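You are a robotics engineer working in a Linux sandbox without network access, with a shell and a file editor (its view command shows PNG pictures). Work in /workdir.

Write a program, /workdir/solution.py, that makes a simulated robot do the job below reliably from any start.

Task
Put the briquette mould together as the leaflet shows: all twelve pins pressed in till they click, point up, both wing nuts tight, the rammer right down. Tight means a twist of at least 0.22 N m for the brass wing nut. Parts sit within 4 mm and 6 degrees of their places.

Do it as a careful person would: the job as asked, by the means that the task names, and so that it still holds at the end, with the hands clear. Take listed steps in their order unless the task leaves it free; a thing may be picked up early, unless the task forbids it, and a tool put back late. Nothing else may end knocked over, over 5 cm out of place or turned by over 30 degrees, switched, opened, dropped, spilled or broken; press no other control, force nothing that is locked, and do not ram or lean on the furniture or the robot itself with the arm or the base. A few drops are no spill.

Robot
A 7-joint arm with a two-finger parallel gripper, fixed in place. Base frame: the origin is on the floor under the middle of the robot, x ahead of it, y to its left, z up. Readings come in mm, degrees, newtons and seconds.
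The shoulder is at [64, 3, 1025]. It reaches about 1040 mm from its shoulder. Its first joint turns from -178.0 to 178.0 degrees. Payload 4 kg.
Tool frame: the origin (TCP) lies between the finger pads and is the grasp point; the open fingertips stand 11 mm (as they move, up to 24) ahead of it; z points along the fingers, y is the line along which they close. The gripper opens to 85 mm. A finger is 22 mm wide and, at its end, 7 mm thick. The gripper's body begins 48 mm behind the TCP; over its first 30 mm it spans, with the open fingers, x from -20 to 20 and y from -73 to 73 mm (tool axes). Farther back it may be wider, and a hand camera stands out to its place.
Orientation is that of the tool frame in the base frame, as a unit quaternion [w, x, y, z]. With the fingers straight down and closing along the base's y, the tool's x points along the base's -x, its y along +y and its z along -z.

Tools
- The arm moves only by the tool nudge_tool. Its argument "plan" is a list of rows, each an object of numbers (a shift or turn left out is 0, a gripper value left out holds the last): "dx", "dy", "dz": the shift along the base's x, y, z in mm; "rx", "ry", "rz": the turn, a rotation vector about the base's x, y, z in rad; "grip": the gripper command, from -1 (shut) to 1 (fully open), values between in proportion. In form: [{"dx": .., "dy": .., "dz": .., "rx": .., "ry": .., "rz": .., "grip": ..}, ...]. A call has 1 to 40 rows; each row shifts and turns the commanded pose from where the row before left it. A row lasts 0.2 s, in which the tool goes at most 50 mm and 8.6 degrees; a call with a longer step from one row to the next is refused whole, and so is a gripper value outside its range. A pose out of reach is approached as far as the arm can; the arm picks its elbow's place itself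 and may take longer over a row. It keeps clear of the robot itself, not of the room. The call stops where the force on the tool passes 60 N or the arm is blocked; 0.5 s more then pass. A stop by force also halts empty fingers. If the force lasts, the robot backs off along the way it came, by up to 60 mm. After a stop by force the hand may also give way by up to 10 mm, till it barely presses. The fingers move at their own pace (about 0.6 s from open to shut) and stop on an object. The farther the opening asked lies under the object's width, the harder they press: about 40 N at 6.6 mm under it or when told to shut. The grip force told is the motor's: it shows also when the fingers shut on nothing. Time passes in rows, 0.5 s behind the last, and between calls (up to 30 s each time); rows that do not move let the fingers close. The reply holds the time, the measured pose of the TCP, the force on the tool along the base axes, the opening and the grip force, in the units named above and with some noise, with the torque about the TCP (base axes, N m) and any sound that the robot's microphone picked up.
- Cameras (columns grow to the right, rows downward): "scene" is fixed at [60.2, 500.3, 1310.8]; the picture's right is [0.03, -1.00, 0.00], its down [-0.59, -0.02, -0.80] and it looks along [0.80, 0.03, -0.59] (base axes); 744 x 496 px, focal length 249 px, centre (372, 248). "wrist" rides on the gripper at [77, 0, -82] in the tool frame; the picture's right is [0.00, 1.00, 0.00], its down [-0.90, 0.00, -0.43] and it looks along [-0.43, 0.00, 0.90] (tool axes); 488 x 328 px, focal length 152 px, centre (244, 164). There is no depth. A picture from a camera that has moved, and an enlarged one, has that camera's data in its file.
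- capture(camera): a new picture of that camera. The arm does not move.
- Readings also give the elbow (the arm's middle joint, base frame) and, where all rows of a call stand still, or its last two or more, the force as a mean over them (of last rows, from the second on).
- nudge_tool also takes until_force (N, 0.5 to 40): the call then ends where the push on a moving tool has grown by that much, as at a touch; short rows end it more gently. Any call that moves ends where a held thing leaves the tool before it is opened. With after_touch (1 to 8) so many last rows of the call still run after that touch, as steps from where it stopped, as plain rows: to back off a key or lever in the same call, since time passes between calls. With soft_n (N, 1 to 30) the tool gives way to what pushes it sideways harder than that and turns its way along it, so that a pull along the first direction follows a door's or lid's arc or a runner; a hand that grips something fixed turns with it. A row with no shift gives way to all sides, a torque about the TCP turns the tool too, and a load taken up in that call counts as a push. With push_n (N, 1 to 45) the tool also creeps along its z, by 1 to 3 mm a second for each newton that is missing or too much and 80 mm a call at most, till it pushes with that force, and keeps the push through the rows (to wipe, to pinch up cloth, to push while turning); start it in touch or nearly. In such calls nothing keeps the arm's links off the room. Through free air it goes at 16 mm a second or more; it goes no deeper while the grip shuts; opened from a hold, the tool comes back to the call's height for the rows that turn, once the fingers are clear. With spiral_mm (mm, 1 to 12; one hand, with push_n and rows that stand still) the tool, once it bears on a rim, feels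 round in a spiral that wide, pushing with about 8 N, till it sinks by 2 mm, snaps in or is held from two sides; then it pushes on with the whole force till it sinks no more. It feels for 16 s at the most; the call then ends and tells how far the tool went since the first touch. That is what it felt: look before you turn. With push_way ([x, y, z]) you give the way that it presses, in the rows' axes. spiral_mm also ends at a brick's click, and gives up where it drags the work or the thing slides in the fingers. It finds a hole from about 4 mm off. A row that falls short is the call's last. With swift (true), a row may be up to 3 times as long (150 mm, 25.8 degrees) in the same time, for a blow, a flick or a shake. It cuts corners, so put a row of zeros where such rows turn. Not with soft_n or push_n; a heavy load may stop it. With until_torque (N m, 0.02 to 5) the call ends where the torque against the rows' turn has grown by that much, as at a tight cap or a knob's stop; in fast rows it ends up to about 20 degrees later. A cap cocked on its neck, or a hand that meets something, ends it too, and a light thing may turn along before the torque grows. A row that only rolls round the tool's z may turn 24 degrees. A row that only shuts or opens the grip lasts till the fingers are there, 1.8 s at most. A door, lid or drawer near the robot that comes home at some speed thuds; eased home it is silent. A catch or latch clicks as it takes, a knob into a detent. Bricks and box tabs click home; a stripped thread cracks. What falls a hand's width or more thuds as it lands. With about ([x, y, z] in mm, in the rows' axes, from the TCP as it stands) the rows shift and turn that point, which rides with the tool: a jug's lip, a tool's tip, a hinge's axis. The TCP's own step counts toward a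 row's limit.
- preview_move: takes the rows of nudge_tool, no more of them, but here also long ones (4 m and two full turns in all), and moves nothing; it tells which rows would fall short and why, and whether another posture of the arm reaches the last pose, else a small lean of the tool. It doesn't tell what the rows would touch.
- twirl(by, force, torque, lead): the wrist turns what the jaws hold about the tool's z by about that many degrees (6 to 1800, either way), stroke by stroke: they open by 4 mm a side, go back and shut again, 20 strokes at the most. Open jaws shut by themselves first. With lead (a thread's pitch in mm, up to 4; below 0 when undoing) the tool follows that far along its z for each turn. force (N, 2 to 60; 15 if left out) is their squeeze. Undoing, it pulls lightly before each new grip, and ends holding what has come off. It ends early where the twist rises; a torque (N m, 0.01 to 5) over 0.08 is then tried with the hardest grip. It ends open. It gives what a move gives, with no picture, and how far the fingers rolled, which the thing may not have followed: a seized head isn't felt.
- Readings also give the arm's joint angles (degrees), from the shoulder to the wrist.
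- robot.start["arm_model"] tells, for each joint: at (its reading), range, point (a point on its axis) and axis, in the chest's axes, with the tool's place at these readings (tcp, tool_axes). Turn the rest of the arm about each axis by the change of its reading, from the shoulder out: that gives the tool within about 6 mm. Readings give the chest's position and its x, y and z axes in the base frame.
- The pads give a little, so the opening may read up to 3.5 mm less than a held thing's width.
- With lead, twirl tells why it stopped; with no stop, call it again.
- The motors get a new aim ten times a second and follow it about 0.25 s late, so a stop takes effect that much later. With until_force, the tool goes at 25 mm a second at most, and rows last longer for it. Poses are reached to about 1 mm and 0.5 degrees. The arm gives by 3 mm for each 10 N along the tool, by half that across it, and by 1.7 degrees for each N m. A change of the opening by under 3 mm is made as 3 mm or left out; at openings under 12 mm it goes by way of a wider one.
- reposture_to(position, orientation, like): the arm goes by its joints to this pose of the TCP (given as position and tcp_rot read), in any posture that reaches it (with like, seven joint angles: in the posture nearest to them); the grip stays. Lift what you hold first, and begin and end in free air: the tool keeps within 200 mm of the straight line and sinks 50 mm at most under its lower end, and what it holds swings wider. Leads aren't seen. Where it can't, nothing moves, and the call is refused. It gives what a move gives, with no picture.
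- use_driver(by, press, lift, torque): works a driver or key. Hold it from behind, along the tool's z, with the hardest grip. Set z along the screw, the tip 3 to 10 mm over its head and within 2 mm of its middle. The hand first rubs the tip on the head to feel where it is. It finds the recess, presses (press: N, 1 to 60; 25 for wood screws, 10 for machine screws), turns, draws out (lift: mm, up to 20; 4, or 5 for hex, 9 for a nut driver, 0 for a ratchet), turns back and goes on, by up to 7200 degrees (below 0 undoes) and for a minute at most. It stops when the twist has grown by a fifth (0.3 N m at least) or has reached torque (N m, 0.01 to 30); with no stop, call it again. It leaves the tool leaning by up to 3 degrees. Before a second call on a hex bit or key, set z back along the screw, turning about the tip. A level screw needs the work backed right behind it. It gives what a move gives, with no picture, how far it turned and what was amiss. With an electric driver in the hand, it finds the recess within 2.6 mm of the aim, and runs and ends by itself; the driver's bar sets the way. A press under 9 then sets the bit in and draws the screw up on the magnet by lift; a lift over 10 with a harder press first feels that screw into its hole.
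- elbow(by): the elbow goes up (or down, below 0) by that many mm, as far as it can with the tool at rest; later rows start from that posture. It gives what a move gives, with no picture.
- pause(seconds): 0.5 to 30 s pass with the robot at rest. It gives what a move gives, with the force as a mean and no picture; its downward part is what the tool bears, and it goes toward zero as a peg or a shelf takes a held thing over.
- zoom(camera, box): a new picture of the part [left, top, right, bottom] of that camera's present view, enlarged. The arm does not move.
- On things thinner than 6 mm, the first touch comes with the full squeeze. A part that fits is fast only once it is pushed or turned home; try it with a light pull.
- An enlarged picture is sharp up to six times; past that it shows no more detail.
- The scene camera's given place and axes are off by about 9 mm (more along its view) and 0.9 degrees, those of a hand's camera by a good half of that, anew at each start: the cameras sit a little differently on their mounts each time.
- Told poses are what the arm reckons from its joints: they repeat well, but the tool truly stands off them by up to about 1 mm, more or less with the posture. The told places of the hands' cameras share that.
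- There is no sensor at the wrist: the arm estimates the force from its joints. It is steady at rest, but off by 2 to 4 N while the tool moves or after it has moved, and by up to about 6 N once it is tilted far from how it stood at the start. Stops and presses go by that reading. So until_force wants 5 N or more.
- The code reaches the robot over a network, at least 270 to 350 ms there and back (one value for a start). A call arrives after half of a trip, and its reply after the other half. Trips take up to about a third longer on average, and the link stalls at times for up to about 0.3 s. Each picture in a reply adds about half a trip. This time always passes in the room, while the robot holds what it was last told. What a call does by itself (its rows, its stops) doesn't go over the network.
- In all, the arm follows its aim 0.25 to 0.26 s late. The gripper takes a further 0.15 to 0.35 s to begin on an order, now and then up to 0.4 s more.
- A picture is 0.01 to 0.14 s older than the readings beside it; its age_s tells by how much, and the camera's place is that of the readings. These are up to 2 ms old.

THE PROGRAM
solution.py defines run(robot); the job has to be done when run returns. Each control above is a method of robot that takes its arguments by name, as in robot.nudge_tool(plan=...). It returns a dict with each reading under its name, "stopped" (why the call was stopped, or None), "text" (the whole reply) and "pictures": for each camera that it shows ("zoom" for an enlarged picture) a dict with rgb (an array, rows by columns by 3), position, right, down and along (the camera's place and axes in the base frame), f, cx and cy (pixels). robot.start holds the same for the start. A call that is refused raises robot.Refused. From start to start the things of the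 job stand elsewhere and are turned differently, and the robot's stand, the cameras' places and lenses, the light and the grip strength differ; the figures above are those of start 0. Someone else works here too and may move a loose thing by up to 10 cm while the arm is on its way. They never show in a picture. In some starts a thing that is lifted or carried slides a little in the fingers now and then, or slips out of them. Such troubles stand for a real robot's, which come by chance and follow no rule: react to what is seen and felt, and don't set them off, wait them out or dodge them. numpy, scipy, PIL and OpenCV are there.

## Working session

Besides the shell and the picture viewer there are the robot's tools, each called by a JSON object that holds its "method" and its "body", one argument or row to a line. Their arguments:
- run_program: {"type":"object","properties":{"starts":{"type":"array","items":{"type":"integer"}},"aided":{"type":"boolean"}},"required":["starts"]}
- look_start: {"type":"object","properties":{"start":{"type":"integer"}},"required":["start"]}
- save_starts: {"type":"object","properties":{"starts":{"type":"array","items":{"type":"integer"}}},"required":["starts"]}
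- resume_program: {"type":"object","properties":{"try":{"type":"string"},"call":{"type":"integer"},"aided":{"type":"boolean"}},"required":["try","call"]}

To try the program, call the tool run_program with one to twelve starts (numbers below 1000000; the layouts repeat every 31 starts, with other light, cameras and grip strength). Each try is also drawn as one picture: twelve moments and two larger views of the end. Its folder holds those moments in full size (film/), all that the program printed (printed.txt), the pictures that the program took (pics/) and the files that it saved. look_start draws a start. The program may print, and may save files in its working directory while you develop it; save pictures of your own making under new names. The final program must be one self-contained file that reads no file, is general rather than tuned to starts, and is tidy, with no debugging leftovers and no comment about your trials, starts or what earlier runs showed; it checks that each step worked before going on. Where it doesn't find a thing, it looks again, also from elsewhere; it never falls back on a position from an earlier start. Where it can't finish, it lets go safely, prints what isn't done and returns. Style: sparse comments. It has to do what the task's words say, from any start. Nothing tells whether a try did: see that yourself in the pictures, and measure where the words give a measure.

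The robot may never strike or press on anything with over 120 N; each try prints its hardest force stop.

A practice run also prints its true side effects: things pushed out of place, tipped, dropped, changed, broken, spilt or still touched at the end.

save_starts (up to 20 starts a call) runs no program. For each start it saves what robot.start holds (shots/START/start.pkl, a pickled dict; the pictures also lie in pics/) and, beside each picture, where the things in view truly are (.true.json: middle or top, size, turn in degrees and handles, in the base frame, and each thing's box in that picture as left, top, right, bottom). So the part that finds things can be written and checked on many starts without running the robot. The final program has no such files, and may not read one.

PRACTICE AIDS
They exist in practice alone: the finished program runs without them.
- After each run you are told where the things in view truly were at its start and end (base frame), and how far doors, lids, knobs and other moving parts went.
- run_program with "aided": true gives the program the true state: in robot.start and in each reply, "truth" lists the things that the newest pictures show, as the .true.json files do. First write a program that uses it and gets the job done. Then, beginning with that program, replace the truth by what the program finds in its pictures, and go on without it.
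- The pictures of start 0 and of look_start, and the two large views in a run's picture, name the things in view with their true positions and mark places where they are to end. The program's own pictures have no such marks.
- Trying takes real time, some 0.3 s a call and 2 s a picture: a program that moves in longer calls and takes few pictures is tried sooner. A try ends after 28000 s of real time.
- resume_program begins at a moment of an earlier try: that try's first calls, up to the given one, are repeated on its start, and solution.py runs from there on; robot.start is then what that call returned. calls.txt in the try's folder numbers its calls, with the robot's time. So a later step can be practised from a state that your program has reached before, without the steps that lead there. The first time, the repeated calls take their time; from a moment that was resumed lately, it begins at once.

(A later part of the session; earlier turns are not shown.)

```bash
cd /workdir; cat src/a_geom.py src/b_view.py src/c_parts.py
```

```text
"""Assembles the briquette mould: pins, lifter, barrel, wing nuts, rammer. Units: mm, degrees, N."""
from functools import lru_cache

import cv2
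import numpy as np
from numpy.linalg import inv, norm
from scipy import ndimage
from scipy.spatial import ConvexHull
from scipy.spatial.transform import Rotation

UP = np.array([0.0, 0.0, 1.0])


class Trouble(Exception):
    """A step could not be done."""


class Snag(Trouble):
    """Something went wrong that is worth another try."""


# ---------------------------------------------------------------- poses (4 x 4)

def shift(x=0.0, y=0.0, z=0.0):
    T = np.eye(4)
    T[:3, 3] = x, y, z
    return T


def turn(x=0.0, y=0.0, z=0.0):
    T = np.eye(4)
    T[:3, :3] = Rotation.from_rotvec([x, y, z], degrees=True).as_matrix()
    return T


def stand(p, yaw=0.0):
    return shift(*p) @ turn(z=yaw)


def down(p, yaw, tilt=0.0):
    """Tool pointing down, its x toward yaw, leaning so that it points that way by tilt."""
    return stand(p, yaw) @ turn(y=-tilt) @ turn(x=180)


def apply(T, P):
    return np.asarray(P, float) @ T[:3, :3].T + T[:3, 3]


def moved(T, x):
    """T shifted by x[:3] and turned by x[3:] about its own origin, in the outer axes."""
    M = turn(*x[3:6]) @ T
    M[:3, 3] = T[:3, 3] + x[:3]
    return M


def between(A, B):
    return np.r_[B[:3, 3] - A[:3, 3], Rotation.from_matrix(B[:3, :3] @ A[:3, :3].T).as_rotvec(degrees=True)]


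def heading(v):
    return float(np.degrees(np.arctan2(v[1], v[0])))


def yaw_of(T):
    return heading(T[:, 0])


def lean_of(T):
    return float(np.degrees(np.arccos(np.clip(T[2, 2], -1, 1))))


def wrap(a, period=360.0):
    return (a + period / 2) % period - period / 2


def polar(r, a, z=0.0):
    a = np.radians(a)
    return np.stack(np.broadcast_arrays(r * np.cos(a), r * np.sin(a), z), -1)


def gap(a, b):
    return norm(np.asarray(a)[..., :2] - np.asarray(b)[..., :2], axis=-1)


def box(xs, ys, zs):
    return np.array([[x, y, z] for x in xs for y in ys for z in zs], float)


def drum(r, z0, z1, at=(0, 0)):
    return np.concatenate([polar(r, np.arange(0, 360, 18), z) for z in (z0, z1)]) + np.r_[at[:2], 0]


def tip_ahead(width):
    """How far the fingertips stand ahead of the TCP at this opening."""
    return float(np.sqrt(57.15 ** 2 - (width / 2 - 4.9) ** 2) - 32.5)


# ---------------------------------------------------------------- pictures

class View:
    """A picture with its camera's pose. A wrist picture follows the shared mount, which gets calibrated."""

    def __init__(self, pic, tool=None, mount=None, width=85.0):
        self.rgb = cv2.GaussianBlur(pic["rgb"].astype(np.float32), (0, 0), 0.7)
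        self.f, self.centre = pic["f"], np.array([pic["cx"], pic["cy"]]) - 0.5
        self.told = shift(*pic["position"])
        self.told[:3, :3] = Rotation.from_matrix(np.array([pic["right"], pic["down"], pic["along"]]).T).as_matrix()
        self.tool, self.mount = tool, mount
        self.free = np.ones(self.rgb.shape[:2], np.float32)
        if tool is not None:
            self.hide_fingers(width)

    @property
    def pose(self):
        return self.told if self.tool is None else self.tool @ self.mount

    @property
    def eye(self):
        return self.pose[:3, 3]

    def project(self, P, pose=None):
        T = self.pose if pose is None else pose
        c = (np.asarray(P, float) - T[:3, 3]) @ T[:3, :3]
        return self.f * c[..., :2] / np.maximum(c[..., 2:], 1.0) + self.centre

    def on_plane(self, uv, z):
        T = self.pose
        uv = np.asarray(uv, float)
        d = np.concatenate([(uv - self.centre) / self.f, np.ones_like(uv[..., :1])], -1) @ T[:3, :3].T
        return T[:3, 3] + d * (z - T[2, 3]) / np.minimum(d[..., 2:], -1e-3)

    def scale(self, p):
        return self.f / norm(self.eye - p)

    def hide(self, P):
        cv2.fillConvexPoly(self.free, cv2.convexHull(np.clip(self.project(P), -9e3, 9e3).astype(np.int32)), 0)

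    def hide_fingers(self, width):
        tip, w = tip_ahead(width), width / 2
        for s in (-1, 1):
            self.hide(apply(self.tool, box((-12.5, 12.5), (s * (w - 1.5), s * (w + 15)), (tip - 42, tip + 1.5))))
            self.hide(apply(self.tool, box((-21, 21), (s * (w - 2), s * (w + 34)), (tip - 52, tip - 36))))
            self.hide(apply(self.tool, np.r_[box((-21, 21), (s * (w - 2), s * (w + 34)), (tip - 50,)),
                                             box((-21, 21), (0, s * 72), (-65,))]))

    def sample(self, image, uv):
        uv = np.clip(uv, -9e3, 9e3).astype(np.float32)
        flat = uv.reshape(uv.shape[0], -1, 2)
        out = cv2.remap(image, flat[..., 0], flat[..., 1], cv2.INTER_LINEAR, borderMode=cv2.BORDER_CONSTANT)
        return out.reshape(uv.shape[:-1] + image.shape[2:])

    def plan(self, centre, half, step):
        """The picture redrawn from straight above on the level of centre: colours, validity, places."""
        g = np.arange(-half, half + step / 2, step)
        P = np.stack(np.broadcast_arrays(centre[0] + g[None, :], centre[1] + g[:, None], centre[2]), -1)
        uv = self.project(P)
        blur = 0.4 * step * self.scale(centre)
        rgb = cv2.GaussianBlur(self.rgb, (0, 0), blur) if blur > 0.7 else self.rgb
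        return self.sample(rgb, uv), self.sample(self.free, uv) > 0.99, P


def greenness(rgb):
    return (rgb[..., 1] - rgb[..., 0]) / 300


def redness(rgb):
    return (rgb[..., 0] - 2 * rgb[..., 1] + rgb[..., 2]) / (rgb[..., 0] + 30)


def steeliness(rgb):
    return (rgb[..., 2] - 0.9 * rgb[..., 1] + 0.18 * rgb[..., 0]) / (rgb[..., 1] + 25) / 2


def brassiness(rgb):
    return (rgb[..., 1] - rgb[..., 2]) / (np.maximum(rgb[..., 0], rgb[..., 1]) + 12)


class Shape:
    """Edges of a part as seen from above: points with the level direction that leads off the part."""
    TOP, FAR, NEAR, INNER = range(4)

    def __init__(self, tint=None, level=0.0, period=360):
        self.tint, self.level, self.period = tint, level, period
        self.P, self.out, self.kind, self.rods = np.zeros((0, 3)), np.zeros((0, 3)), np.zeros(0), []

    def add(self, P, out, kind):
        self.P, self.out = np.r_[self.P, P], np.r_[self.out, np.broadcast_to(out, P.shape)]
        self.kind = np.r_[self.kind, np.full(len(P), kind)]

    def ring(self, c, r, kind=TOP, hole=False, keep=None):
        out = polar(1.0, np.linspace(0, 360, int(np.clip(2.2 * r, 18, 110)), endpoint=False))
        if keep is not None:
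            out = out[keep(r * out)]
        self.add(np.asarray(c) + r * out, -out if hole else out, kind)

    def line(self, *corners, kind=TOP):
        """Straight edges that have the part on their left."""
        for a, b in zip(corners, corners[1:]):
            self.add(np.linspace(a, b, int(norm(b - a) / 3) + 2), np.cross(b - a, UP) / norm(b - a), kind)

    def rod(self, c, r, z0, z1, sides=True, taper=0.0):
        self.rods.append((np.asarray(c, float)[:2], r, z0, z1, sides, taper))

    def seen_from(self, eye):
        facing = ((eye - self.P) * self.out).sum(1) > 0
        keep = (self.kind == self.TOP) | ((self.kind == self.NEAR) == facing)
        P, out = self.P[keep], self.out[keep]
        along = np.cross(UP, out)
        for c, r, z0, z1, sides, taper in self.rods:
            cosine = (r - taper * (eye[2] - z0)) / max(gap(eye, c), 1e-6)
            if sides and abs(cosine) < 0.8:
                rise = np.linspace(1, z1 - z0 - 1, int((z1 - z0) / (1.2 if taper else 3)) + 1)[:, None]
                for s in (-1, 1):
                    o = np.tile(polar(1.0, heading(eye[:2] - c) + s * np.degrees(np.arccos(cosine))), (len(rise), 1))
                    P, out = np.r_[P, np.r_[c, z0] + (r - taper * rise) * o + rise * UP], np.r_[out, o]
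                    along = np.r_[along, UP - taper * o]
        clear = np.ones(len(P), bool)
        d = eye - P
        for c, r, z0, z1, _, taper in self.rods:
            r -= taper * (z1 - z0)
            t = ((c - P[:, :2]) * d[:, :2]).sum(1) / ((d[:, :2] ** 2).sum(1) + 1e-9)
            lo, hi = np.maximum((z0 - P[:, 2]) / d[:, 2], 0), (z1 - P[:, 2]) / d[:, 2]
            nearest = gap(P + np.clip(t, lo, hi)[:, None] * d, c)
            clear &= (hi < 1e-3) | (nearest > np.where(gap(P, c) > r + 0.1, r + 0.7, r - 0.1))
        return P[clear], along[clear], out[clear]


class Solid:
    """A part made of convex pieces, known by its outline from wherever it is seen."""

    def __init__(self, pieces, tint=None):
        self.pieces, self.tint, self.middle = pieces, tint, np.concatenate(pieces).mean(0)

    def seen_from(self, eye):
        ahead = (self.middle - eye) / norm(self.middle - eye)
        axes = np.linalg.svd(ahead[None])[2][1:]

        def flat(P):
            return (200 * (P - eye) @ axes.T / ((P - eye) @ ahead)[:, None]).astype(np.float32)
        hulls = [P[cv2.convexHull(flat(P), returnPoints=False)[:, 0]] for P in self.pieces]
        points, along = [], []
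        for hull in hulls:
            others = [flat(h) for h in hulls if h is not hull]
            for a, b in zip(hull, np.roll(hull, -1, 0)):
                n = min(int(norm(b - a) / 1.5 + 0.5), 16)
                P = a + np.outer(np.arange(n) + 0.5, b - a) / max(n, 1)
                for p, uv in zip(P, flat(P).tolist() if n else ()):
                    if all(cv2.pointPolygonTest(h, uv, True) < -0.6 for h in others):
                        points.append(p)
                        along.append((b - a) / norm(b - a))
        points, along = np.reshape(points, (-1, 3)), np.reshape(along, (-1, 3))
        out = np.cross(along, ahead)
        return points, along, out * np.sign((out * (points - self.middle)).sum(1))[:, None]


def find_edges(view, shape, T, span):
    """Looks across each edge of the shape, span mm either way: its points, their normals and finds in the picture."""
    P, along, out = shape.seen_from(apply(inv(T), view.eye))
    uv = view.project(apply(T, P))
    t = view.project(apply(T, P + along)) - uv
    t /= norm(t, axis=1)[:, None] + 1e-9
    n = t[:, ::-1] * [1, -1]
    n *= np.where(((view.project(apply(T, P + out)) - uv) * n).sum(1) < 0, -1, 1)[:, None]
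    reach = max(span * view.scale(T[:3, 3]), 2.0)
    s = np.arange(-int(reach) - 2, int(reach) + 3.0)
    grid = uv[:, None, None] + s[:, None, None] * n[:, None, None] + np.array([-1.5, 0, 1.5])[:, None] * t[:, None, None]
    if not len(P):
        return P, n, uv, np.zeros(0)
    ok = view.sample(view.free, grid).min((1, 2)) > 0.99
    line = view.sample(view.rgb, grid).mean(2)
    if shape.tint:
        line = shape.tint(line)
        step = np.maximum(line[:, :-2] - line[:, 2:], 0)
    else:
        step = norm(line[:, :-2] - line[:, 2:], axis=2) / (line[:, 1:-1].sum(2) + 90)
    s, rows = s[1:-1], np.arange(len(P))
    peak = (step[:, 1:-1] >= step[:, :-2]) & (step[:, 1:-1] >= step[:, 2:])
    k = 1 + np.argmax(peak * np.sqrt(step[:, 1:-1]) * np.exp(-0.5 * (s[1:-1] / reach) ** 2), 1)
    a, b, c = step[rows, k - 1], step[rows, k], step[rows, k + 1]
    at = s[k] + np.clip(0.5 * (a - c) / np.minimum(a - 2 * b + c, -1e-9), -0.5, 0.5)
    weight = np.clip(b / 0.025 - 0.4, 0, 1) * peak[rows, k - 1]
    return P[ok], n[ok], (uv + at[:, None] * n)[ok], weight[ok]


def edge_errors(view, found, T, pose=None):
    P, n, uv, _ = found
    return ((view.project(apply(T, P), pose) - uv) * n).sum(1) / view.scale(T[:3, 3])


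def descend(errors, weights, prior, x, width, rounds=4):
    """Robust least squares: errors(x) beyond width count for nothing, x is held to 0 within prior."""
    for _ in range(rounds):
        e = errors(x)
        J = np.stack([(errors(x + 0.01 * d) - e) / 0.01 for d in np.eye(len(x))], 1)
        w = weights * np.clip(1 - (e / width) ** 2, 0, 1) ** 2
        hold = 1.0 / np.asarray(prior, float) ** 2
        x = x - np.linalg.solve(J.T @ (w[:, None] * J) + np.diag(hold), J.T @ (w * e) + hold * x)
    return x


RESTING = (30, 30, 0.3, 0.1, 0.1, 30)
LEVEL = (30, 30, 10, 0.02, 0.02, 30)
FREE = (30, 30, 10, 10, 10, 30)


def fit(views, shape, T0, prior=RESTING, spans=(5, 3, 1.5, 1)):
    """The pose near T0 at which the shape's edges lie on the pictures', and the share of them that do."""
    x = np.zeros(6)
    for span in spans:
        found = [find_edges(v, shape, moved(T0, x), span) for v in views]
        weights = np.concatenate([f[3] for f in found])
        if len(weights) < 12:
            return T0, 0.0

        def errors(y):
            T = moved(T0, y)
            return np.concatenate([edge_errors(v, f, T) for v, f in zip(views, found)])
        x = descend(errors, weights, prior, x, 1.2 * span)
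    close = max(0.45, 0.7 / min(v.scale(T0[:3, 3]) for v in views))
    return moved(T0, x), float((weights * (abs(errors(x)) < close)).mean())


def edge_field(rgb, valid, tint):
    """Edge directions as complex numbers of length up to 1; without a tint their angle is doubled."""
    rgb = cv2.GaussianBlur(rgb, (0, 0), 0.8)
    image = tint(rgb)[..., None] if tint else rgb
    gy, gx = np.gradient(image, axis=(0, 1))
    if tint:
        field = -(gx + 1j * gy)[..., 0]
        field /= abs(field) + 0.012
    else:
        field = ((gx + 1j * gy) ** 2).sum(2) / (rgb.sum(2) + 90) ** 2
        field /= abs(field) + 0.012 ** 2
    return field * ndimage.binary_erosion(valid, iterations=3)


def peaks(score, apart, count):
    top = np.argwhere((score == ndimage.maximum_filter(score, apart)) & (score > 0))
    return [tuple(k) for k in top[np.argsort(-score[tuple(top.T)])[:count]]]


def search(views, shape, centre, half, step=2.0, count=3, apart=40):
    """Likely poses, best first and with their scores, of a part that stands at the height of centre."""
    plans = [v.plan(np.asarray(centre) + shape.level * UP, half, step) for v in views]
    field, P = np.mean([edge_field(rgb, valid, shape.tint) for rgb, valid, _ in plans], 0), plans[0][2]
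    flat = (abs(shape.P[:, 2] - shape.level) < 1) & (shape.kind < shape.NEAR)
    at, out = shape.P[flat] @ [1, 1j, 0] / step, shape.out[flat] @ [1, 1j, 0]
    r, yaws, scores = int(abs(at).max()) + 2, np.arange(0, shape.period, 5.0), []
    for w in np.exp(1j * np.radians(yaws)):
        kernel = np.zeros((2 * r + 1, 2 * r + 1), complex)
        np.add.at(kernel, (np.rint((at * w).imag + r).astype(int), np.rint((at * w).real + r).astype(int)),
                  (out * w) ** (1 if shape.tint else 2) / len(at))
        scores.append(sum(cv2.filter2D(part(field).astype(np.float32), -1, part(kernel).astype(np.float32),
                                       borderType=cv2.BORDER_CONSTANT) for part in (np.real, np.imag)))
    best, which = np.max(scores, 0), np.argmax(scores, 0)
    return [(stand(P[k] - shape.level * UP, yaws[which[k]]), float(best[k])) for k in peaks(best, int(apart / step), count)]


def calibrate(views, shape, T0, mount):
    """Corrects the camera's mount, in place, so that all views agree on one pose of the shape."""
    told, x = mount.copy(), np.zeros(12)
    each = [fit([v], shape, T0, (30, 30, 10, 1, 1, 30), (9, 6, 4, 2.5, 1.5))[0] for v in views]
    for width in (30, 3, 1.5, 1, 0.7):
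        found = [find_edges(v, shape, T, 1.2) for v, T in zip(views, each)]

        def errors(y):
            T, M = moved(T0, y[:6]), moved(told, y[6:])
            return np.concatenate([edge_errors(v, f, T, v.tool @ M) for v, f in zip(views, found)])
        weights = np.concatenate([f[3] for f in found])
        x = descend(errors, weights, (50, 50, 50, 0.05, 0.05, 30, 5, 5, 1, 1, 1, 1), x, width)
        if width < 30:
            mount[:] = moved(told, x[6:])
            each = [moved(T0, x[:6])] * len(views)
    return each[0], float((weights * (abs(errors(x)) < 0.6)).mean())


# ---------------------------------------------------------------- the parts

HOLES = np.r_[polar(15.0, 45 + 90 * np.arange(4)), polar(36.5, 22.5 + 45 * np.arange(8))]
RACK = box(44.0 * np.arange(-1.5, 2), (-50, 0, 50), (0,))
BOARD_THICK, BASE_THICK, STUD_AT, STUD_TOP = 12.0, 20.0, 80.0, 93.0
PIN_LENGTH, PIN_DEPTH, PIN_GRIP = 85.0, 16.0, 28.0
LIFTER_THICK, POST_AT, POST_TOP = 4.5, 74.3, 40.0
BARREL_HIGH, BARREL_WALL = 74.0, 53.4
RAMMER_HIGH, KNOB_AT = 116.0, 102.0
NUT_SEAT, PITCH = 80.0, 1.25

# The room that each part takes up, as convex pieces.
BULK = {
    "board": [box((-450, 450), (-170, 170), (0,))],
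    "rack": [box((-90, 90), (-72, 72), (-70,))],
    "base": [box((-100, 100), (-65, 65), (0,))] + [drum(4, 0, STUD_TOP, (x, 0)) for x in (-STUD_AT, STUD_AT)],
    "pin": [drum(6, 0, PIN_LENGTH - 9), drum(2.25, PIN_LENGTH - 9, PIN_LENGTH)],
    "lifter": [drum(59, 0, LIFTER_THICK), box((-13, 13), (-86, -70, 70, 86), (0, LIFTER_THICK))]
    + [drum(7.5, 0, POST_TOP, (0, y)) for y in (-POST_AT, POST_AT)],
    "barrel": [drum(55, 0, BARREL_HIGH)] + [box((56 * s, 75 * s, 93 * s), (-14, 14), (71, BARREL_HIGH)) for s in (-1, 1)],
    "rammer": [drum(50, 0, 10.5), drum(17, 90, RAMMER_HIGH)],
}


def warmth(rgb):
    return (rgb[..., 0] - rgb[..., 2]) / (rgb[..., 0] + rgb[..., 2] + 60)


def board_shape():
    """Origin in the middle of the top face, x along it."""
    s = Shape(warmth)
    for z, kind in ((0, s.FAR), (-BOARD_THICK, s.NEAR)):
        s.line(*box((450,), (-170, 170), (z,)), *box((-450,), (170, -170), (z,)), np.array([450, -170, z]), kind=kind)
    return s


def base_shape(pins=(), barrel=False):
    """Origin in the middle of the top face, x through the studs."""
    s = Shape(greenness, level=-2.2, period=180)
    for k in pins:
        s.rod(HOLES[k], 7.0, 0, PIN_LENGTH - PIN_DEPTH, sides=False)
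    if barrel:
        s.rod((0, 0), 57.0, 0, LIFTER_THICK + BARREL_HIGH, sides=False)
    for side in (0, 180):
        R = turn(z=side)
        s.rod(apply(R, [STUD_AT, 0, 0]), 4.5, 0, STUD_TOP, sides=False)
        for z, kind in ((-2.2, s.FAR), (-BASE_THICK, s.NEAR)):
            s.line(*apply(R, [[99.7, -59, z], [99.7, 59, z]]), kind=kind)
            s.line(*apply(R, [[94, 64.5, z], [-94, 64.5, z]]), kind=kind)
    return s


def lifter_shape():
    """Origin under the middle, y through the posts."""
    s = Shape(level=LIFTER_THICK, period=180)
    for c in HOLES:
        s.ring(c + LIFTER_THICK * UP, 6.5, hole=True)
    for z, kind in ((LIFTER_THICK, s.FAR), (0, s.NEAR)):
        s.ring([0, 0, z], 58.8, kind, keep=lambda P: abs(P[:, 0]) > 15)
        for side in (0, 180):
            s.line(*apply(turn(z=side), [[12.9, 61, z], [12.9, 85.8, z], [-12.9, 85.8, z], [-12.9, 61, z]]), kind=kind)
    for y in (-POST_AT, POST_AT):
        s.rod((0, y), 7.6, LIFTER_THICK, POST_TOP)
        s.ring([0, y, POST_TOP - 1], 7.6, s.FAR)
    return s


def barrel_shape():
    """Origin under the middle, x through the ears."""
    s = Shape(redness, level=BARREL_HIGH, period=180)
    s.ring([0, 0, BARREL_HIGH], 54.7, s.FAR, keep=lambda P: abs(P[:, 1]) > 16)
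    s.ring([0, 0, 0], 54.7, s.NEAR, keep=lambda P: abs(P[:, 1]) > 24)
    s.ring([0, 0, BARREL_HIGH], 52.1, s.INNER, hole=True)
    for side in (0, 180):
        R = turn(z=side)
        for z, kind in ((BARREL_HIGH, s.FAR), (BARREL_HIGH - 2.5, s.NEAR)):
            s.ring(apply(R, [STUD_AT, 0, z]), 5.1, kind, hole=True)
            s.line(*apply(R, [[57, -13.8, z], [92.9, -13.8, z], [92.9, 13.8, z], [57, 13.8, z]]), kind=kind)
    s.rod((0, 0), 54.7, 0, BARREL_HIGH - 3.5)
    return s


def rammer_shape():
    """Origin under the middle of its plate."""
    s = Shape(level=10.5, period=90)
    for c in HOLES:
        s.ring(c + 10.5 * UP, 6.4, hole=True)
    s.ring([0, 0, 10.5], 49.8)
    s.ring([0, 0, 0], 49.8, s.NEAR)
    s.rod((0, 0), 5.0, 10.5, 89)
    s.rod((0, 0), 17.0, 90, 110)
    s.ring([0, 0, 111], 17.0, s.FAR)
    return s
```

```bash
cd /workdir; cat src/c_pin.py src/d_room.py src/e_arm.py
```

```text
# A pin: origin in the middle of its flat end, z toward the point.
PIN = Solid([np.concatenate(BULK["pin"])])


def standing_pin_shape():
    """Origin at the point."""
    s = Shape()
    s.ring([0, 0, 0], 2.25)
    s.rod((0, 0), 6.0, -10, 0, taper=0.375)
    s.rod((0, 0), 6.0, -60, -10)
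    return s


def lying_pin_shape():
    """Origin in the middle, x along it."""
    s = Shape(steeliness, period=180)
    for y in (-6.0, 6.0):
        s.line(np.array([6.5 * y, y, 0]), np.array([-6.5 * y, y, 0]))
    return s


def tip_map(view, centre, half):
    """How much each place on that level looks like a pin's small bare top, where the view is free, and the places."""
    rgb, valid, P = view.plan(centre, half, 1.0)
    pale = (rgb[..., 2] - 0.5 * rgb[..., 0]) / (cv2.GaussianBlur(rgb[..., 0], (0, 0), 8) + 30)
    image = cv2.GaussianBlur(3 * pale + 9 * steeliness(rgb), (0, 0), 1.0)
    around = np.max([np.roll(image, (v, u), (0, 1)) for u, v, _ in np.rint(polar(7.5, np.arange(0, 360, 30))).astype(int)], 0)
    valid = ndimage.binary_erosion(valid, iterations=8)
    return np.tanh(np.maximum(image - around, -0.3)) * valid, valid, P


def find_rack(view, centre, half):
    """The pose of the grid of pin points, and its score."""
    spot, _, P = tip_map(view, centre, half)
    spot = cv2.GaussianBlur(spot.astype(np.float32), (0, 0), 1.0)
    best = (None, 0.0)
    for yaw in np.arange(0, 180, 1.5):
        total = sum(np.roll(spot, (-v, -u), (0, 1)) for u, v, _ in np.rint(apply(turn(z=yaw), RACK)).astype(int)) / len(RACK)
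        k = np.unravel_index(total.argmax(), total.shape)
        if total[k] > best[1]:
            best = stand(P[k], yaw), float(total[k])
    return best


def fit_standing_pin(views, tip):
    """The pose of the pin whose point is there, and the share of its edges that match."""
    shape, leans = standing_pin_shape(), polar(np.repeat([0, 7, 14], [1, 6, 6]), np.arange(0, 780, 60))
    best = (None, 0.0)
    for lean in leans:
        if best[1] < 0.75:
            best = max(best, fit(views, shape, stand(tip) @ turn(*lean), (2, 2, 2, 8, 8, 0.01), (3, 2, 1)), key=lambda f: f[1])
    return best[0] @ shift(z=-PIN_LENGTH) if best[1] else None, best[1]


def off_pin(T, p):
    """How far the place is from the axis of the pin."""
    p = apply(inv(T), p)
    return norm(p - np.clip(p[2], 0, PIN_LENGTH) * UP)


def rest_pin(ground, middle, yaw):
    """The pose in which a pin with its middle over that place lies on the ground."""
    s = np.arange(-41, 42, 2.0)
    z = ground.height(middle + np.outer(s, polar(1.0, yaw))) + np.interp(s, (33.5, 42.5), (6, 2.25))
    slope = (z[s > 0] - z[s < 0, None]) / (s[s > 0] - s[s < 0, None])
    level = z[s < 0, None] - slope * s[s < 0, None]
    k = np.unravel_index(level.argmax(), level.shape)
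    return stand(np.r_[middle[:2], level[k]], yaw) @ turn(y=90 - np.degrees(np.arctan(slope[k])))


def fit_lying_pin(views, ground, middle, yaw):
    """The pose of the pin that lies about there, with its point either way, and the share of its edges that match."""
    whole = Solid([PIN.pieces[0] - PIN_LENGTH / 2 * UP])
    core = Solid([whole.pieces[0] * [0.75, 0.75, 1]], steeliness)
    rough = fit(views, core, stand(middle, yaw) @ turn(y=90), (10, 10, 10, 15, 15, 15), (6, 4, 3, 2))[0]
    found = []
    for flip in (0, 180):
        T = fit(views, core, rough @ turn(x=flip), (5, 5, 3, 5, 5, 5), (4, 3, 2))[0]
        for along in (0, -4, 4):
            free = T @ shift(z=along)
            found.append(fit(views, whole, rest_pin(ground, free[:3, 3], heading(T[:, 2])), (3, 3, 0.03, 0.03, 0.03, 3), (3, 1.5, 1, 1)))
            free, share = fit(views, whole, free, (3, 3, 2, 3, 3, 3), (2.5, 1.5, 1, 1))
            found.append((free, share - 0.08))
    T, share = max(found, key=lambda f: f[1])
    return T @ shift(z=-PIN_LENGTH / 2), share


def spot_pins(views, centre, half):
    """Rough poses of the pins that the views show standing or lying about that place on the board."""
    maps = [[tip_map(v, centre + z * UP, half) for v in views] for z in np.arange(79, 108, 3.0)]
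    score = np.array([sum(m[0] for m in level) / np.maximum(sum(m[1] * 1.0 for m in level), 2) for level in maps])
    tips = [maps[score[:, v, u].argmax()][0][2][v, u] for v, u in peaks(score.max(0), 15, 20) if score[:, v, u].max() > 0.4]
    found = [stand(tip - PIN_LENGTH * UP) for tip in tips]
    lying = [g for z in (6, 16, 26) for g in search(views, lying_pin_shape(), centre + z * UP, half, 1.5, 8, 14) if g[1] > 0.335]
    lying.sort(key=lambda g: -g[1])
    for k, (T, _) in enumerate(lying):
        if all((abs(apply(inv(other), T[:3, 3])[:2]) > (45, 8)).any() for other, _ in lying[:k]):
            found.append(T @ turn(y=90) @ shift(z=-PIN_LENGTH / 2))
    return found


# ---------------------------------------------------------------- keeping clear

@lru_cache(64)
def finger_points(width, spacing=4.0):
    """Points on the pads and links of the fingers, in the tool frame."""
    tip, w = tip_ahead(width), width / 2
    knuckle, joint, root = np.array([[w + 7.7, tip - 44.5], [w + 25.7, tip - 51], [13.2, -77.5]])

    def link(*ends):
        return (np.array(ends)[:, None] + polar(6.5, np.arange(0, 360, 45))[:, :2]).reshape(-1, 2)
    points = []
    for half, outline in ((11, [(w, tip), (w + 7, tip), (w + 7, tip - 38), (w, tip - 38)]),
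                          (7.5, [(w + 7, tip), (w + 13.5, tip - 5), (w + 13.5, tip - 38)]),
                          (15, link(knuckle, joint)), (15, link(joint, (54 + w / 5, -64 - w / 2))),
                          (20, link(0.8 * knuckle + 0.2 * root, root))):
        corners = np.array(outline)[ConvexHull(outline).vertices]
        for a, b in zip(corners, np.roll(corners, -1, 0)):
            points += [(x, *p) for p in np.linspace(a, b, int(norm(b - a) / spacing) + 1, endpoint=False)
                       for x in np.linspace(-half, half, int(2 * half / spacing) + 2)]
    return np.r_[points, np.multiply(points, [1, -1, 1])]


BODY = np.concatenate([drum(r, z, z - 15) for r, z in ((40, -72), (44, -102), (45, -132), (48, -170), (48, -215), (48, -260), (48, -305))]
                      + [box((55, 68, 82, 96), (-22, -8, 8, 22), (-112, -90, -70))])


class Relief:
    """The height of everything known on the table, as two maps: a close one and one with room to spare."""
    CELL = 1.5

    def __init__(self, centre, table, pieces):
        self.corner = np.asarray(centre[:2]) - 750
        self.close = np.full((1000, 1000), table, np.float32)
        for P in sorted(pieces, key=lambda P: P[:, 2].max()):
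            hull = cv2.convexHull(np.rint((P[:, :2] - self.corner) / self.CELL * 16).astype(np.int32))
            cv2.fillConvexPoly(self.close, hull, float(P[:, 2].max()), shift=4)
        self.roomy = cv2.dilate(self.close, cv2.getStructuringElement(cv2.MORPH_ELLIPSE, (17, 17)))
        self.close = cv2.dilate(self.close, cv2.getStructuringElement(cv2.MORPH_CROSS, (3, 3)))

    def height(self, P, roomy=False):
        k = np.clip(np.rint((P[..., :2] - self.corner) / self.CELL).astype(int), 0, 999)
        return (self.roomy if roomy else self.close)[k[..., 1], k[..., 0]]

    def above(self, P, roomy=False):
        return (P[..., 2] - self.height(P, roomy)).min(-1)

    def clearance(self, T, *widths):
        """How far the hand stays above things at this pose, at each of these openings."""
        fingers = np.concatenate([finger_points(w) for w in widths])
        return min(self.above(apply(T, fingers)), self.above(apply(T, BODY), True) - 4)


class Grasp:
    """A pose of the tool, the width that it shuts on, the opening it comes with, and its cost."""

    def __init__(self, tool, width, opening, cost=0.0):
        self.tool, self.width, self.opening, self.cost = tool, width, opening, cost


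def tilt_of(tool):
    return 180 - lean_of(tool)


def tools_across(axis, tilts):
    """The orientations that close along the axis, leaning by each tilt, with the camera on the upper side."""
    for y in (axis / norm(axis), -axis / norm(axis)):
        z = y * y[2] - UP
        T = np.eye(4)
        T[:3, :3] = np.c_[np.cross(y, z) / norm(z), y, z / norm(z)]
        for tilt in tilts:
            yield T @ turn(y=tilt)


def skin(pieces, spacing=1.2):
    """Points spread over the edges of convex pieces."""
    points = []
    for P in pieces:
        hull = ConvexHull(P)
        for face, others, plane in zip(hull.simplices, hull.neighbors, hull.equations):
            for k, other in enumerate(others):
                if plane[:3] @ hull.equations[other, :3] < 0.999:
                    a, b = P[np.delete(face, k)]
                    points.append(np.linspace(a, b, int(norm(b - a) / spacing) + 2))
    points = np.concatenate(points)
    return points[np.unique(np.rint(points / spacing), axis=0, return_index=True)[1]]


def pinches(points, centre, axis, width, relief, cost=0.0):
    """Grasps of a small part, given by points on it, that close along the axis about centre.

    A grasp costs less the deeper both contacts lie in the pads."""
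    opening, tip = max(width + 9, 16), tip_ahead(width)
    fingers = np.r_[finger_points(width, 9.0), finger_points(opening, 9.0)]
    fingers = fingers[fingers[:, 2] > tip - 47]
    offsets = box(np.arange(-12, 13, 2.0), (0,), np.arange(0, 17, 1.0))
    found = []
    for R in tools_across(axis, range(-66, 67, 6)):
        Q = (points - centre) @ R[:3, :3]
        depth = np.minimum(11 - abs(Q[:, 0] + offsets[:, :1]), offsets[:, 2:] - Q[:, 2])
        side = Q[:, 1]
        hold = np.minimum(*(np.max(depth, 1, where=(s * side > width / 2 - 1.0), initial=-9) for s in (-1, 1)))
        foul = np.max(depth, 1, where=abs(side) > width / 2 + 1.5, initial=-9)
        at = centre - (offsets * [1, 0, -1] + tip * UP) @ R[:3, :3].T
        room = relief.above(at[:, None] + apply(R, fingers))
        worth = np.where((foul < -1.2) & (room > 0.4), np.minimum(hold, 6) + 0.3 * np.minimum(room, 3) + 0.4 * np.minimum(-foul, 3), -9)
        k = worth.argmax()
        if worth[k] > 0 and hold[k] > 1.5:
            found.append(Grasp(shift(*at[k]) @ R, width, opening, cost - worth[k]))
    return found


# ---------------------------------------------------------------- the arm

UPPER_ARM, FOREARM, WRIST_BACK, WRIST_REACH = 420.8, 314.3, 309.7, 722.0


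class Arm:
    """Moves the tool between poses and takes pictures. aim is the pose last commanded."""

    def __init__(self, robot):
        self.robot, self.reply = robot, robot.start
        self.shoulder = np.array(robot.start["chest position"]) + [60.0, 0.0, 0.0]
        self.aim = self.pose
        self.wide = robot.start["pictures"]["wrist"]
        self.told_mount = inv(self.pose) @ View(self.wide).told
        self.mount = self.told_mount.copy()
        self.heard = ""

    @property
    def pose(self):
        T = shift(*self.reply["position"])
        T[:3, :3] = Rotation.from_quat(np.roll(self.reply["tcp_rot"], -1)).as_matrix()
        return T

    @property
    def width(self):
        return self.reply["gripper_width"]

    @property
    def clicked(self):
        return "snap" in self.heard or "click" in self.heard

    @property
    def wound_up(self):
        """True in a posture that leaves the wrist little room to turn."""
        joints = self.reply["joint angles"]
        return abs(joints[2]) > 60 or abs(joints[4]) > 90

    def azimuth(self, p):
        return heading(np.asarray(p)[:2] - self.shoulder[:2])

    def wrist(self, T):
        return apply(T, [0, 0, -WRIST_BACK]) - self.shoulder

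    def slack(self, T):
        """About how many mm the pose is from the arm's limits, with the elbow on top."""
        wrist = self.wrist(T)
        d = norm(wrist)
        slope = np.arcsin(wrist[2] / d) - np.arccos(np.clip((FOREARM ** 2 + d ** 2 - UPPER_ARM ** 2) / (2 * FOREARM * d), -1, 1))
        bend = np.degrees(np.arccos(np.clip(polar(np.cos(slope), heading(wrist), np.sin(slope)) @ T[:3, 2], -1, 1)))
        return min(WRIST_REACH - d, d - 285, 2 * (110 - bend))

    def within_reach(self, T):
        """The pose, if it is too far, leaning outward a little and then drawn in."""
        def over(wrist):
            return max(norm(wrist[:2]) - np.sqrt(max((WRIST_REACH + 4) ** 2 - wrist[2] ** 2, 0)), 0)
        az = heading(self.wrist(T))
        T = moved(T, np.r_[0, 0, 0, polar(min(over(self.wrist(T)) / 5, 5), az - 90)])
        return shift(*polar(-over(self.wrist(T)), az)) @ T

    def eased(self, T):
        """The pose, set more upright as far as the arm needs it."""
        upright = between(T, down(T[:3, 3], self.roll_of(T)))
        poses = (self.within_reach(moved(T, s * upright)) for s in np.linspace(0, 1, 13))
        return next((P for P in poses if self.slack(P) > -6), T)

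    def roll_of(self, T):
        """The tool's yaw, unwrapped the way that the last joint can turn."""
        az = self.azimuth(T[:3, 3])
        return az + wrap(heading(T[:, 1]) + 90 - az)

    def path(self, A, B, step, angle):
        ya, yb = self.roll_of(A), self.roll_of(B)
        level = turn(z=-ya) @ A
        lean = between(level, turn(z=-yb) @ B)[3:]
        way = B[:3, 3] - A[:3, 3]
        n = int(max(norm(way) / step, (abs(yb - ya) + norm(lean)) / angle)) + 1
        out = []
        for s in np.arange(1, n + 1) / n:
            T = turn(z=ya + s * (yb - ya)) @ turn(*(s * lean)) @ level
            T[:3, 3] = A[:3, 3] + s * way
            out.append(self.within_reach(T) if norm(way) > 25 else T)
        return out

    def run(self, poses, width=None, **stops):
        """Sends the poses as rows. True if the tool was stopped on the way."""
        self.heard = ""
        for k in range(0, len(poses), 40):
            chunk, start = poses[k:k + 40], self.aim
            steps = [between(a, b) for a, b in zip([start] + chunk, chunk)]
            rows = [dict(zip(("dx", "dy", "dz", "rx", "ry", "rz"), np.r_[d[:3], np.radians(d[3:])].tolist())) for d in steps]
            if width is not None:
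                rows[0]["grip"] = float(np.clip(width / 42.5 - 1, -1, 1))
            try:
                self.reply = self.robot.nudge_tool(plan=rows, **stops)
            except self.robot.Refused as why:
                raise Snag(f"a move was refused ({why})") from why
            self.heard += str(self.reply.get("heard") or "")
            self.aim = chunk[-1]
            if self.reply["stopped"] or "out of reach" in self.reply["text"]:
                self.aim = self.stopped_at([start] + chunk) if stops else self.pose
                return True
        return False

    def stopped_at(self, poses):
        """The place on the commanded way that is nearest to where the tool stands."""
        here = self.pose
        fine = [moved(a, s * between(a, b)) for a, b in zip(poses, poses[1:]) for s in np.linspace(0, 1, 11)]
        return min(fine, key=lambda T: norm(between(T, here)))

    def move(self, *goals, width=None, step=45.0, angle=7.5, still=0, **stops):
        poses, at = [], self.aim
        for goal in goals:
            poses += poses[-1:] + self.path(at, goal, step, angle)
            at = poses[-1]
        return self.run(poses + poses[-1:] * still, width, **stops)

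    def settle(self):
        """In free air, takes up where the tool really comes to stand, which changes with posture and load."""
        error = between(self.aim, self.pose)
        self.aim = moved(self.aim, error if norm(error) > 0.9 else error / 2)

    def rise(self, by, width=None, step=30.0):
        self.move(shift(z=by) @ self.aim, width=width, step=step, still=1)
        self.settle()

    def grip(self, width):
        self.run([self.aim] * 2, width)
        return self.width

    def touch(self, depth, force=7.0, step=4.0):
        """Goes down by depth at most. True if it met something."""
        return self.move(shift(z=-depth) @ self.aim, step=step, until_force=force)

    def reposture(self, T):
        az = self.azimuth(T[:3, 3])
        q = np.roll(Rotation.from_matrix(T[:3, :3]).as_quat(), 1)
        try:
            self.reply = self.robot.reposture_to(position=T[:3, 3].tolist(), orientation=q.tolist(),
                                                 like=[az, 20, 0, 80, 0, 80, self.roll_of(T) - az])
        except self.robot.Refused:
            return False
        self.aim = self.pose
        return True

    def look(self, target=None, radius=None):
        """A wrist picture, enlarged so that it just holds a ball of that radius about the target."""
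        if target is None:
            pic = self.robot.capture(camera="wrist")["pictures"]["wrist"]
        else:
            wide = View(self.wide, self.pose, self.mount)
            size = np.array(wide.free.shape[::-1], float)
            uv = wide.project(np.asarray(target) + radius * (wide.pose[:3, :2] @ polar(1.0, np.arange(0, 360, 30))[:, :2].T).T)
            half = size / 2 * np.clip((np.ptp(uv, axis=0) / size).max(), 1 / 6, 1)
            mid = np.clip((uv.min(0) + uv.max(0)) / 2, half, size - half)
            pic = self.robot.zoom(camera="wrist", box=np.r_[mid - half, mid + half].round().astype(int).tolist())["pictures"]["zoom"]
        tool = View(pic).told @ inv(self.told_mount)
        tool[:3, 3] = self.reply["position"]
        return View(pic, tool, self.mount, self.width)

    def viewpoint(self, target, floor, side=0.0, lean=0.0):
        """A pose for looking at the target with the fingertips at the height floor.

        side turns the view away from the robot's direction, lean slants it outward."""
        for yaw in self.azimuth(target) + side * np.array([1, 0.7, 0.4, 0]):
            for slant in lean + np.arange(0, 60, 4.0):
                for tilt in np.arange(max(slant - 10, 0), min(slant + 27, 66), 4.0):
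                    T = down([0, 0, floor + 24], yaw, tilt)
                    eye = (T @ self.mount)[:3, 3]
                    T[:2, 3] = target[:2] - eye[:2] - polar((eye[2] - target[2]) * np.tan(np.radians(slant)), yaw)[:2]
                    if self.slack(T) > 0:
                        return T
        return self.eased(T)
```

```bash
cd /workdir; cat src/f_bench.py src/z_run.py
```

```text
# ---------------------------------------------------------------- the job

class Bench:
    """What is known of the table, and the moves that every step uses. things: name -> pose."""

    def __init__(self, robot):
        self.robot, self.arm = robot, Arm(robot)
        self.things = {}
        self.seated, self.fitted = [], set()
        self.held, self.held_width, self.lost_at, self.put_off = None, 0.0, {}, {}

    @property
    def base(self):
        return self.things["base"]

    def level(self, above_base=0.0):
        return self.base[2, 3] + above_base

    def on_base(self, x, y, z=0.0):
        return apply(self.base, [x, y, z])

    def bulk(self, name, T=None):
        return [apply(self.things[name] if T is None else T, P) for P in BULK[name.split()[0]]]

    def relief(self, without=None, extra=()):
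        pieces = [P for name in self.things if name != without for P in self.bulk(name)]
        pieces += [P for k in self.seated for P in self.bulk("pin", self.base @ shift(*HOLES[k] - PIN_DEPTH * UP))]
        return Relief(self.base[:3, 3], self.level(-BASE_THICK - BOARD_THICK), pieces + list(extra))

    def go_over(self, goal, width):
        """Takes the empty hand up, over everything on the table, and down to the goal. True if it was stopped."""
        arm = self.arm
        hand = np.r_[finger_points(0), finger_points(85), BODY]
        top = max([self.level(STUD_TOP + 20 * ("barrel" in self.fitted))] + [P[:, 2].max() for name in self.things for P in self.bulk(name)])
        z = top + 16 - min((hand @ T[2, :3]).min() for T in (arm.aim, goal))
        way = [arm.eased(shift(z=z - T[2, 3]) @ T) for T in (arm.aim, goal) if T[2, 3] < z - 1]
        return arm.move(*way, goal, width=width, still=2)

    def unwind(self):
        """High over the table, brings the arm back to a posture with the elbow on top."""
        arm = self.arm
        arm.move(arm.eased(shift(z=max(self.level(280) - arm.aim[2, 3], 1)) @ arm.aim), still=1)
        az = arm.azimuth(arm.aim[:3, 3])
        for reach, height in ((480, 280), (560, 330), (400, 330)) if arm.pose[2, 3] > self.level(200) else ():
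            if arm.reposture(down(np.r_[arm.shoulder[:2], self.level(height)] + polar(reach, az), az)):
                return note('unwound', reach, arm.reply['joint angles'])  # dev
                return

    def travel(self, goal, width=None):
        arm = self.arm
        if arm.wound_up:
            self.unwind()
        stopped = self.go_over(goal, width)
        if not arm.reply["stopped"] and (stopped or arm.wound_up and tilt_of(goal) < 35):
            self.unwind()
            stopped = self.go_over(goal, width)
        if stopped:
            arm.rise(30)
            raise Snag("the hand was stopped on its way")
        arm.settle()

    def view(self, target, radius, side=0.0, lean=0.0, above=STUD_TOP + 25, width=None):
        self.travel(self.arm.viewpoint(target, self.level(above), side, lean), width)
        return self.arm.look(target, radius)

    def low_way(self, goal, vias, relief, points):
        """Poses from here by the vias to above the goal, at each place just high enough for those tool points."""
        arm = self.arm
        stops = np.array([arm.aim[:3, 3], *vias, goal[:3, 3]])
        along = np.r_[0, np.cumsum(gap(stops[1:], stops[:-1]) + 1e-3)]
        poses = [arm.aim] + arm.path(arm.aim, goal, 8 * max(norm(stops[-1] - stops[0]), 1) / max(along[-1], 8), 3.0)
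        s = np.linspace(0, along[-1], len(poses))
        places = np.c_[np.interp(s, along, stops[:, 0]), np.interp(s, along, stops[:, 1]), np.zeros(len(s))]
        poses = [shift(*(p - T[:3, 3])) @ T for p, T in zip(places, poses)]
        need = np.array([16 - relief.above(apply(T, points), True) for T in poses])
        z = (need - 1.5 * np.maximum(abs(s[:, None] - s) - 12, 0)).max(1)
        z[0], z[-1] = max(z[0], stops[0, 2]), max(z[-1], stops[-1, 2])
        z = np.minimum(np.maximum.accumulate(z), np.maximum.accumulate(z[::-1])[::-1])
        return [shift(z=h) @ T for h, T in zip(z, poses)], z.mean() + 0.05 * along[-1]

    def carry(self, goal, routes=((),)):
        """Takes the held part to that pose of it, by the lowest route."""
        arm, (name, held) = self.arm, self.held
        goal = goal @ inv(held)
        points = np.concatenate([finger_points(arm.width), BODY, *self.bulk(name, held)])
        relief = self.relief()
        way = min((self.low_way(goal, vias, relief, points) for vias in routes), key=lambda w: w[1])[0]
        rows = arm.path(arm.aim, way[0], 25, 7) + [way[0]]
        for T, after in zip(way[1:], way[2:]):
            d = between(rows[-1], after)
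            if norm(d[:3]) > 30 or norm(d[3:]) > 7:
                rows += arm.path(rows[-1], arm.within_reach(T), 40, 8)
        rows += arm.path(rows[-1], arm.within_reach(way[-1]), 40, 8)
        stopped = arm.run(rows + rows[-1:] + arm.path(rows[-1], goal, 25, 7) + [goal] * 2)
        self.check_hold()
        if stopped:
            raise Snag(f"the {name} met something on its way")
        arm.settle()

    def check_hold(self):
        arm = self.arm
        if "left the tool" in (arm.reply["stopped"] or "") or arm.width < min(self.held_width - 4, 0.6 * self.held_width):
            name, held = self.held
            self.held = None
            self.lost_at[name.split()[0]] = (arm.pose @ held)[:3, 3]
            note('DROP', name, arm.pose[:3, 3], arm.reply['stopped'], truth(name.split()[0], arm.pose[:3, 3], 200))  # dev
            raise Snag(f"the {name} slipped from the fingers")

    def can_reach(self, tool, rise=0.0):
        arm = self.arm
        return (tool[2, 0] > -0.75 and tilt_of(tool) < 68 and abs(arm.roll_of(tool) - arm.azimuth(tool[:3, 3])) < 150
                and all(arm.slack(T) > 0 for T in (tool, shift(z=rise) @ tool, tool @ shift(z=-35))))

    def choose(self, name, grasps, goals, rise=(30, 30), own=(), costs=None):
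        """The cheapest grasp with which the hand can take the part and set it at one of the goals, that goal and the cost."""
        arm, relief, best = self.arm, self.relief(name), (None, None, np.inf)
        start = self.relief(name, own) if len(own) else relief

        def strain(tool):
            return (tilt_of(tool) / 45) ** 2 + 0.004 * abs(arm.roll_of(tool) - arm.azimuth(tool[:3, 3]))
        for g in sorted(grasps, key=lambda g: g.cost + strain(g.tool)):
            if g.cost + strain(g.tool) > best[2]:
                break
            if not self.can_reach(g.tool, rise[0]) or any(start.clearance(g.tool @ shift(z=-back), *widths) < 0.3 for back, widths in (
                    (0, (g.width, g.opening)), (15, (g.opening,)), (35, (g.opening,)))):
                continue
            relative = inv(self.things[name]) @ g.tool
            for goal, extra in zip(goals, costs or [0.0] * len(goals)):
                tool = goal @ relative
                cost = g.cost + strain(g.tool) + strain(tool) + extra
                if cost < best[2] and self.can_reach(tool, rise[1]) and relief.clearance(tool, g.width, g.width + 8) > 0.5:
                    best = g, goal, cost
        return best

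    def free_spot(self, name, radius, near, lane=160):
        """The nearest place on the board, within easy reach, with that much room around it and a lane for the hand before it."""
        relief, board, shoulder = self.relief(name), self.things["board"], self.arm.shoulder
        spots = apply(board, box(np.arange(-440, 441, 10), np.arange(-170 + max(radius + 8, 62), 120, 10), (0,)))
        disc = np.concatenate([polar(r, np.arange(0, 360, 10)) for r in np.arange(radius, 0, -12)])
        flat = abs(relief.height(spots[:, None] + disc) - board[2, 3]).max(1) < 1
        toward = (shoulder - spots) * [1, 1, 0] / gap(spots, shoulder)[:, None]
        before = spots[:, None, None] + np.arange(0, lane + 1, 20)[:, None, None] * toward[:, None, None] + polar(35, np.arange(0, 360, 30))
        flat &= relief.height(before, True).max((1, 2)) < board[2, 3] + 30
        if not flat.any():
            raise Trouble("no free place on the board")
        return min(spots[flat], key=lambda p: gap(p, near) + 10 * max(gap(p, shoulder) - 690, 0))

    def look_at(self, name, T):
        points = np.concatenate(self.bulk(name, T))
        middle = (points.min(0) + points.max(0)) / 2
        return self.arm.look(middle, norm(points - middle, axis=1).max() + 8)

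    def take(self, name, grasp, shape):
        """Checks that the part is still there, shuts the fingers on it and lifts it a little. False if they did not get it."""
        arm, before, known = self.arm, grasp.tool @ shift(z=-35), self.things[name]
        self.travel(before, grasp.opening)
        T, share = fit([self.look_at(name, known)], shape, known, (0.3, 0.3, 0.05, 0.05, 0.05, 0.5), (2, 1.5, 1))
        note('check', name, between(known, T), share)  # dev
        if share < 0.28 or gap(T[:3, 3], known[:3, 3]) > 2.5:
            return False
        self.things[name], tool = T, T @ inv(known) @ grasp.tool
        arm.move(tool, step=5, still=1, until_force=12)
        off = between(tool, arm.pose)
        width = arm.grip(0) if norm(off[:3]) < 3 else -9
        note('take', name, off, 'tilt', tilt_of(grasp.tool), 'width', grasp.width, width, arm.reply['force'], truth(name.split()[0], self.things[name][:3, 3]))  # dev
        if not max(grasp.width - 5, 0.5) < width < grasp.width + 4:
            arm.grip(grasp.opening)
            arm.move(before)
            arm.settle()
            return False
        self.held, self.held_width = (name, inv(arm.pose) @ self.things.pop(name)), width
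        arm.move(shift(z=22) @ arm.aim, step=10, still=1)
        self.check_hold()
        arm.settle()
        return True

    def lower(self, goal, force=8.0, beyond=6.0):
        """Lowers the held part onto that pose till it bears. Returns how far above it the part stopped."""
        arm, tool = self.arm, goal @ inv(self.held[1])
        arm.move(shift(z=arm.aim[2, 3] - tool[2, 3]) @ tool, step=14, angle=3, still=1)
        arm.move(shift(z=-beyond) @ tool, step=5, until_force=force)
        self.check_hold()
        return arm.pose[2, 3] - tool[2, 3]

    def release(self, by=9.0, back=35.0):
        """Opens the fingers a little and draws them back along themselves."""
        arm, (name, held) = self.arm, self.held
        self.things[name], self.held = arm.pose @ held, None
        arm.grip(max(arm.width + by, 14))
        arm.move(arm.aim @ shift(z=-back), step=15, still=1)
        arm.settle()

    def set_down(self, goal):
        self.carry(shift(z=22) @ goal)
        left = self.lower(goal, 6.0, 3.0)
        note('set', self.held[0], left, self.arm.width, truth(self.held[0].split()[0], goal[:3, 3]))  # dev
        self.release()

    def let_go(self):
        """Sets down whatever the hand holds, as it is turned, and lifts the hand clear."""
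        arm = self.arm
        try:
            if self.held:
                name, held = self.held
                points = np.concatenate(self.bulk(name, arm.pose @ held))
                foot = np.r_[points[:, :2].mean(0), points[:, 2].min()]
                spot = self.free_spot(name, gap(points, foot).max() + 25 * (name[:3] in ("pin", "nut")), foot, 0)
                self.set_down(shift(*spot - foot) @ arm.pose @ held)
        except Trouble:
            if self.held:
                arm.touch(200, 6)
                self.release()
        arm.rise(40)

    def press_on(self, p, force=10.0):
        """Presses on that place with shut fingers. Returns the height at which they stopped."""
        arm = self.arm
        self.travel(down(p + (tip_ahead(0) + 25) * UP, arm.azimuth(p)), 0)
        arm.touch(110, force)
        z = arm.pose[2, 3] - tip_ahead(0)
        arm.rise(p[2] + 25 - z)
        return z

    # ---- the base

    def base_in(self, view, centre, half, step, heights):
        """Likely poses of the base, best first."""
        found = sorted((f for dz in heights for f in search([view], base_shape(), centre + dz * UP, half, step)), key=lambda f: -f[1])
        return [T for k, (T, score) in enumerate(found)
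                if score > 0.45 and all(gap(T[:3, 3], other[:3, 3]) > 90 for other, _ in found[:k])]

    def find_base(self):
        arm = self.arm
        ahead = np.array([550.0, 0.0, arm.shoulder[2] - 260])
        places = [T[:3, 3] for T in self.base_in(View(self.robot.start["pictures"]["scene"]), ahead, 800, 4.0, (-30, 0, 30))[:3]]
        places += [np.r_[arm.shoulder[:2], ahead[2]] + polar(600, a) for a in (0, 30, 60, -30, -60, 90, -90)]
        for k, place in enumerate(places):
            T = arm.viewpoint(place, ahead[2] + 175, 0, -10)
            if k == 0:
                arm.reposture(T)
            arm.move(T, width=0, still=2)
            view = arm.look()
            for guess in self.base_in(view, np.r_[place[:2], ahead[2]], 300, 2.5, range(-45, 46, 15))[:2]:
                T, share = fit([view], base_shape(), guess, (30, 30, 30, 1, 1, 30), (10, 6, 4, 3))
                note('wrist', pp(T), share)  # dev
                if share > 0.7:
                    self.things["base"] = stand(T[:3, 3], arm.azimuth(T[:3, 3]) - 90 + wrap(yaw_of(T) - arm.azimuth(T[:3, 3]) + 90, 180))
                    return True
        raise Trouble("the base was not found")

    def calibrate(self):
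        """Finds the wrist camera's true mount from views of the base, and its height by a touch."""
        arm, views = self.arm, []
        for height, aside in ((185, [(55, -50, 125), (55, 50, 40), (55, -50, -40), (55, 50, -125)]),
                              (100, [(0, 0, -120), (0, 0, 120), (0, 0, 0)])):
            centre = self.on_base(0, 0)
            for x, y, side in aside:
                T = down(centre + height * UP, arm.azimuth(centre) + side) @ shift(-x, -y)
                arm.move(arm.within_reach(T), angle=8.3, still=2)
                views.append(arm.look(centre, 105))
            arm.mount[:] = arm.told_mount
            self.things["base"], share = calibrate(views, base_shape(), self.base, arm.mount)
            note('cal', pp(self.base), share, between(arm.told_mount, arm.mount))  # dev
            if share < 0.45:
                raise Trouble("the views of the base do not agree")
        arm.move(down(self.on_base(0, 0, 60), arm.roll_of(arm.aim)))
        if not arm.touch(65):
            raise Trouble("the base was not felt")
        error = arm.pose[2, 3] - tip_ahead(0) - self.level()
        arm.mount[2, 3] -= error
        self.things["base"] = stand(self.base[:3, 3] + error * UP, yaw_of(self.base))
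        note('touch', error, pp(self.base))  # dev
        arm.rise(120, width=30, step=45)
        return True

    def see_base(self, view=None):
        """Follows the base, which is loose, in a picture from where the hand is. False if it is not seen there."""
        view = view or self.arm.look(self.on_base(0, 0), 105)
        T, share = fit([view], base_shape(self.seated, "barrel" in self.fitted), self.base, (30, 30, 0.05, 0.02, 0.02, 30))
        note('base', between(self.base, T)[[0, 1, 5]], share)  # dev
        if share > 0.5:
            self.things["base"] = stand(np.r_[T[:2, 3], self.level()], yaw_of(T))
        return share > 0.5




# ---------------------------------------------------------------- the leaflet

def run(robot):
    job = Job(robot)
    steps = [("find the base", job.find_base),
             ("calibrate the hand camera", job.calibrate),
             ("look over the board", job.survey),
             ("find the pins", job.find_pins),
             ("press in the pins", job.press_pins),
             ("put the lifter over the pins", job.fit_lifter),
             ("find the wing nuts", job.find_nuts),
             ("put the barrel on", job.fit_barrel),
             ("put on the first wing nut", lambda: job.fit_nut("nut 0", STUD_AT)),
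             ("put on the second wing nut", lambda: job.fit_nut("nut 1", -STUD_AT)),
             ("tighten the second wing nut", lambda: job.tighten("nut 1", -STUD_AT)),
             ("tighten the first wing nut", lambda: job.tighten("nut 0", STUD_AT)),
             ("check the second wing nut", lambda: job.tighten("nut 1", -STUD_AT)),
             ("push the rammer right down", job.fit_rammer)]
    for k, (what, step) in enumerate(steps):
        try:
            job.attempt(step)
            checkpoint(job, str(k))  # dev
        except (Trouble, robot.Refused) as why:
            job.let_go()
            print(f"Could not {what}: {why}.")
            print("Not done: " + "; ".join(name for name, _ in steps[k:]) + ".")
            return
    job.arm.rise(80, width=85)
    print("The mould is assembled.")
```

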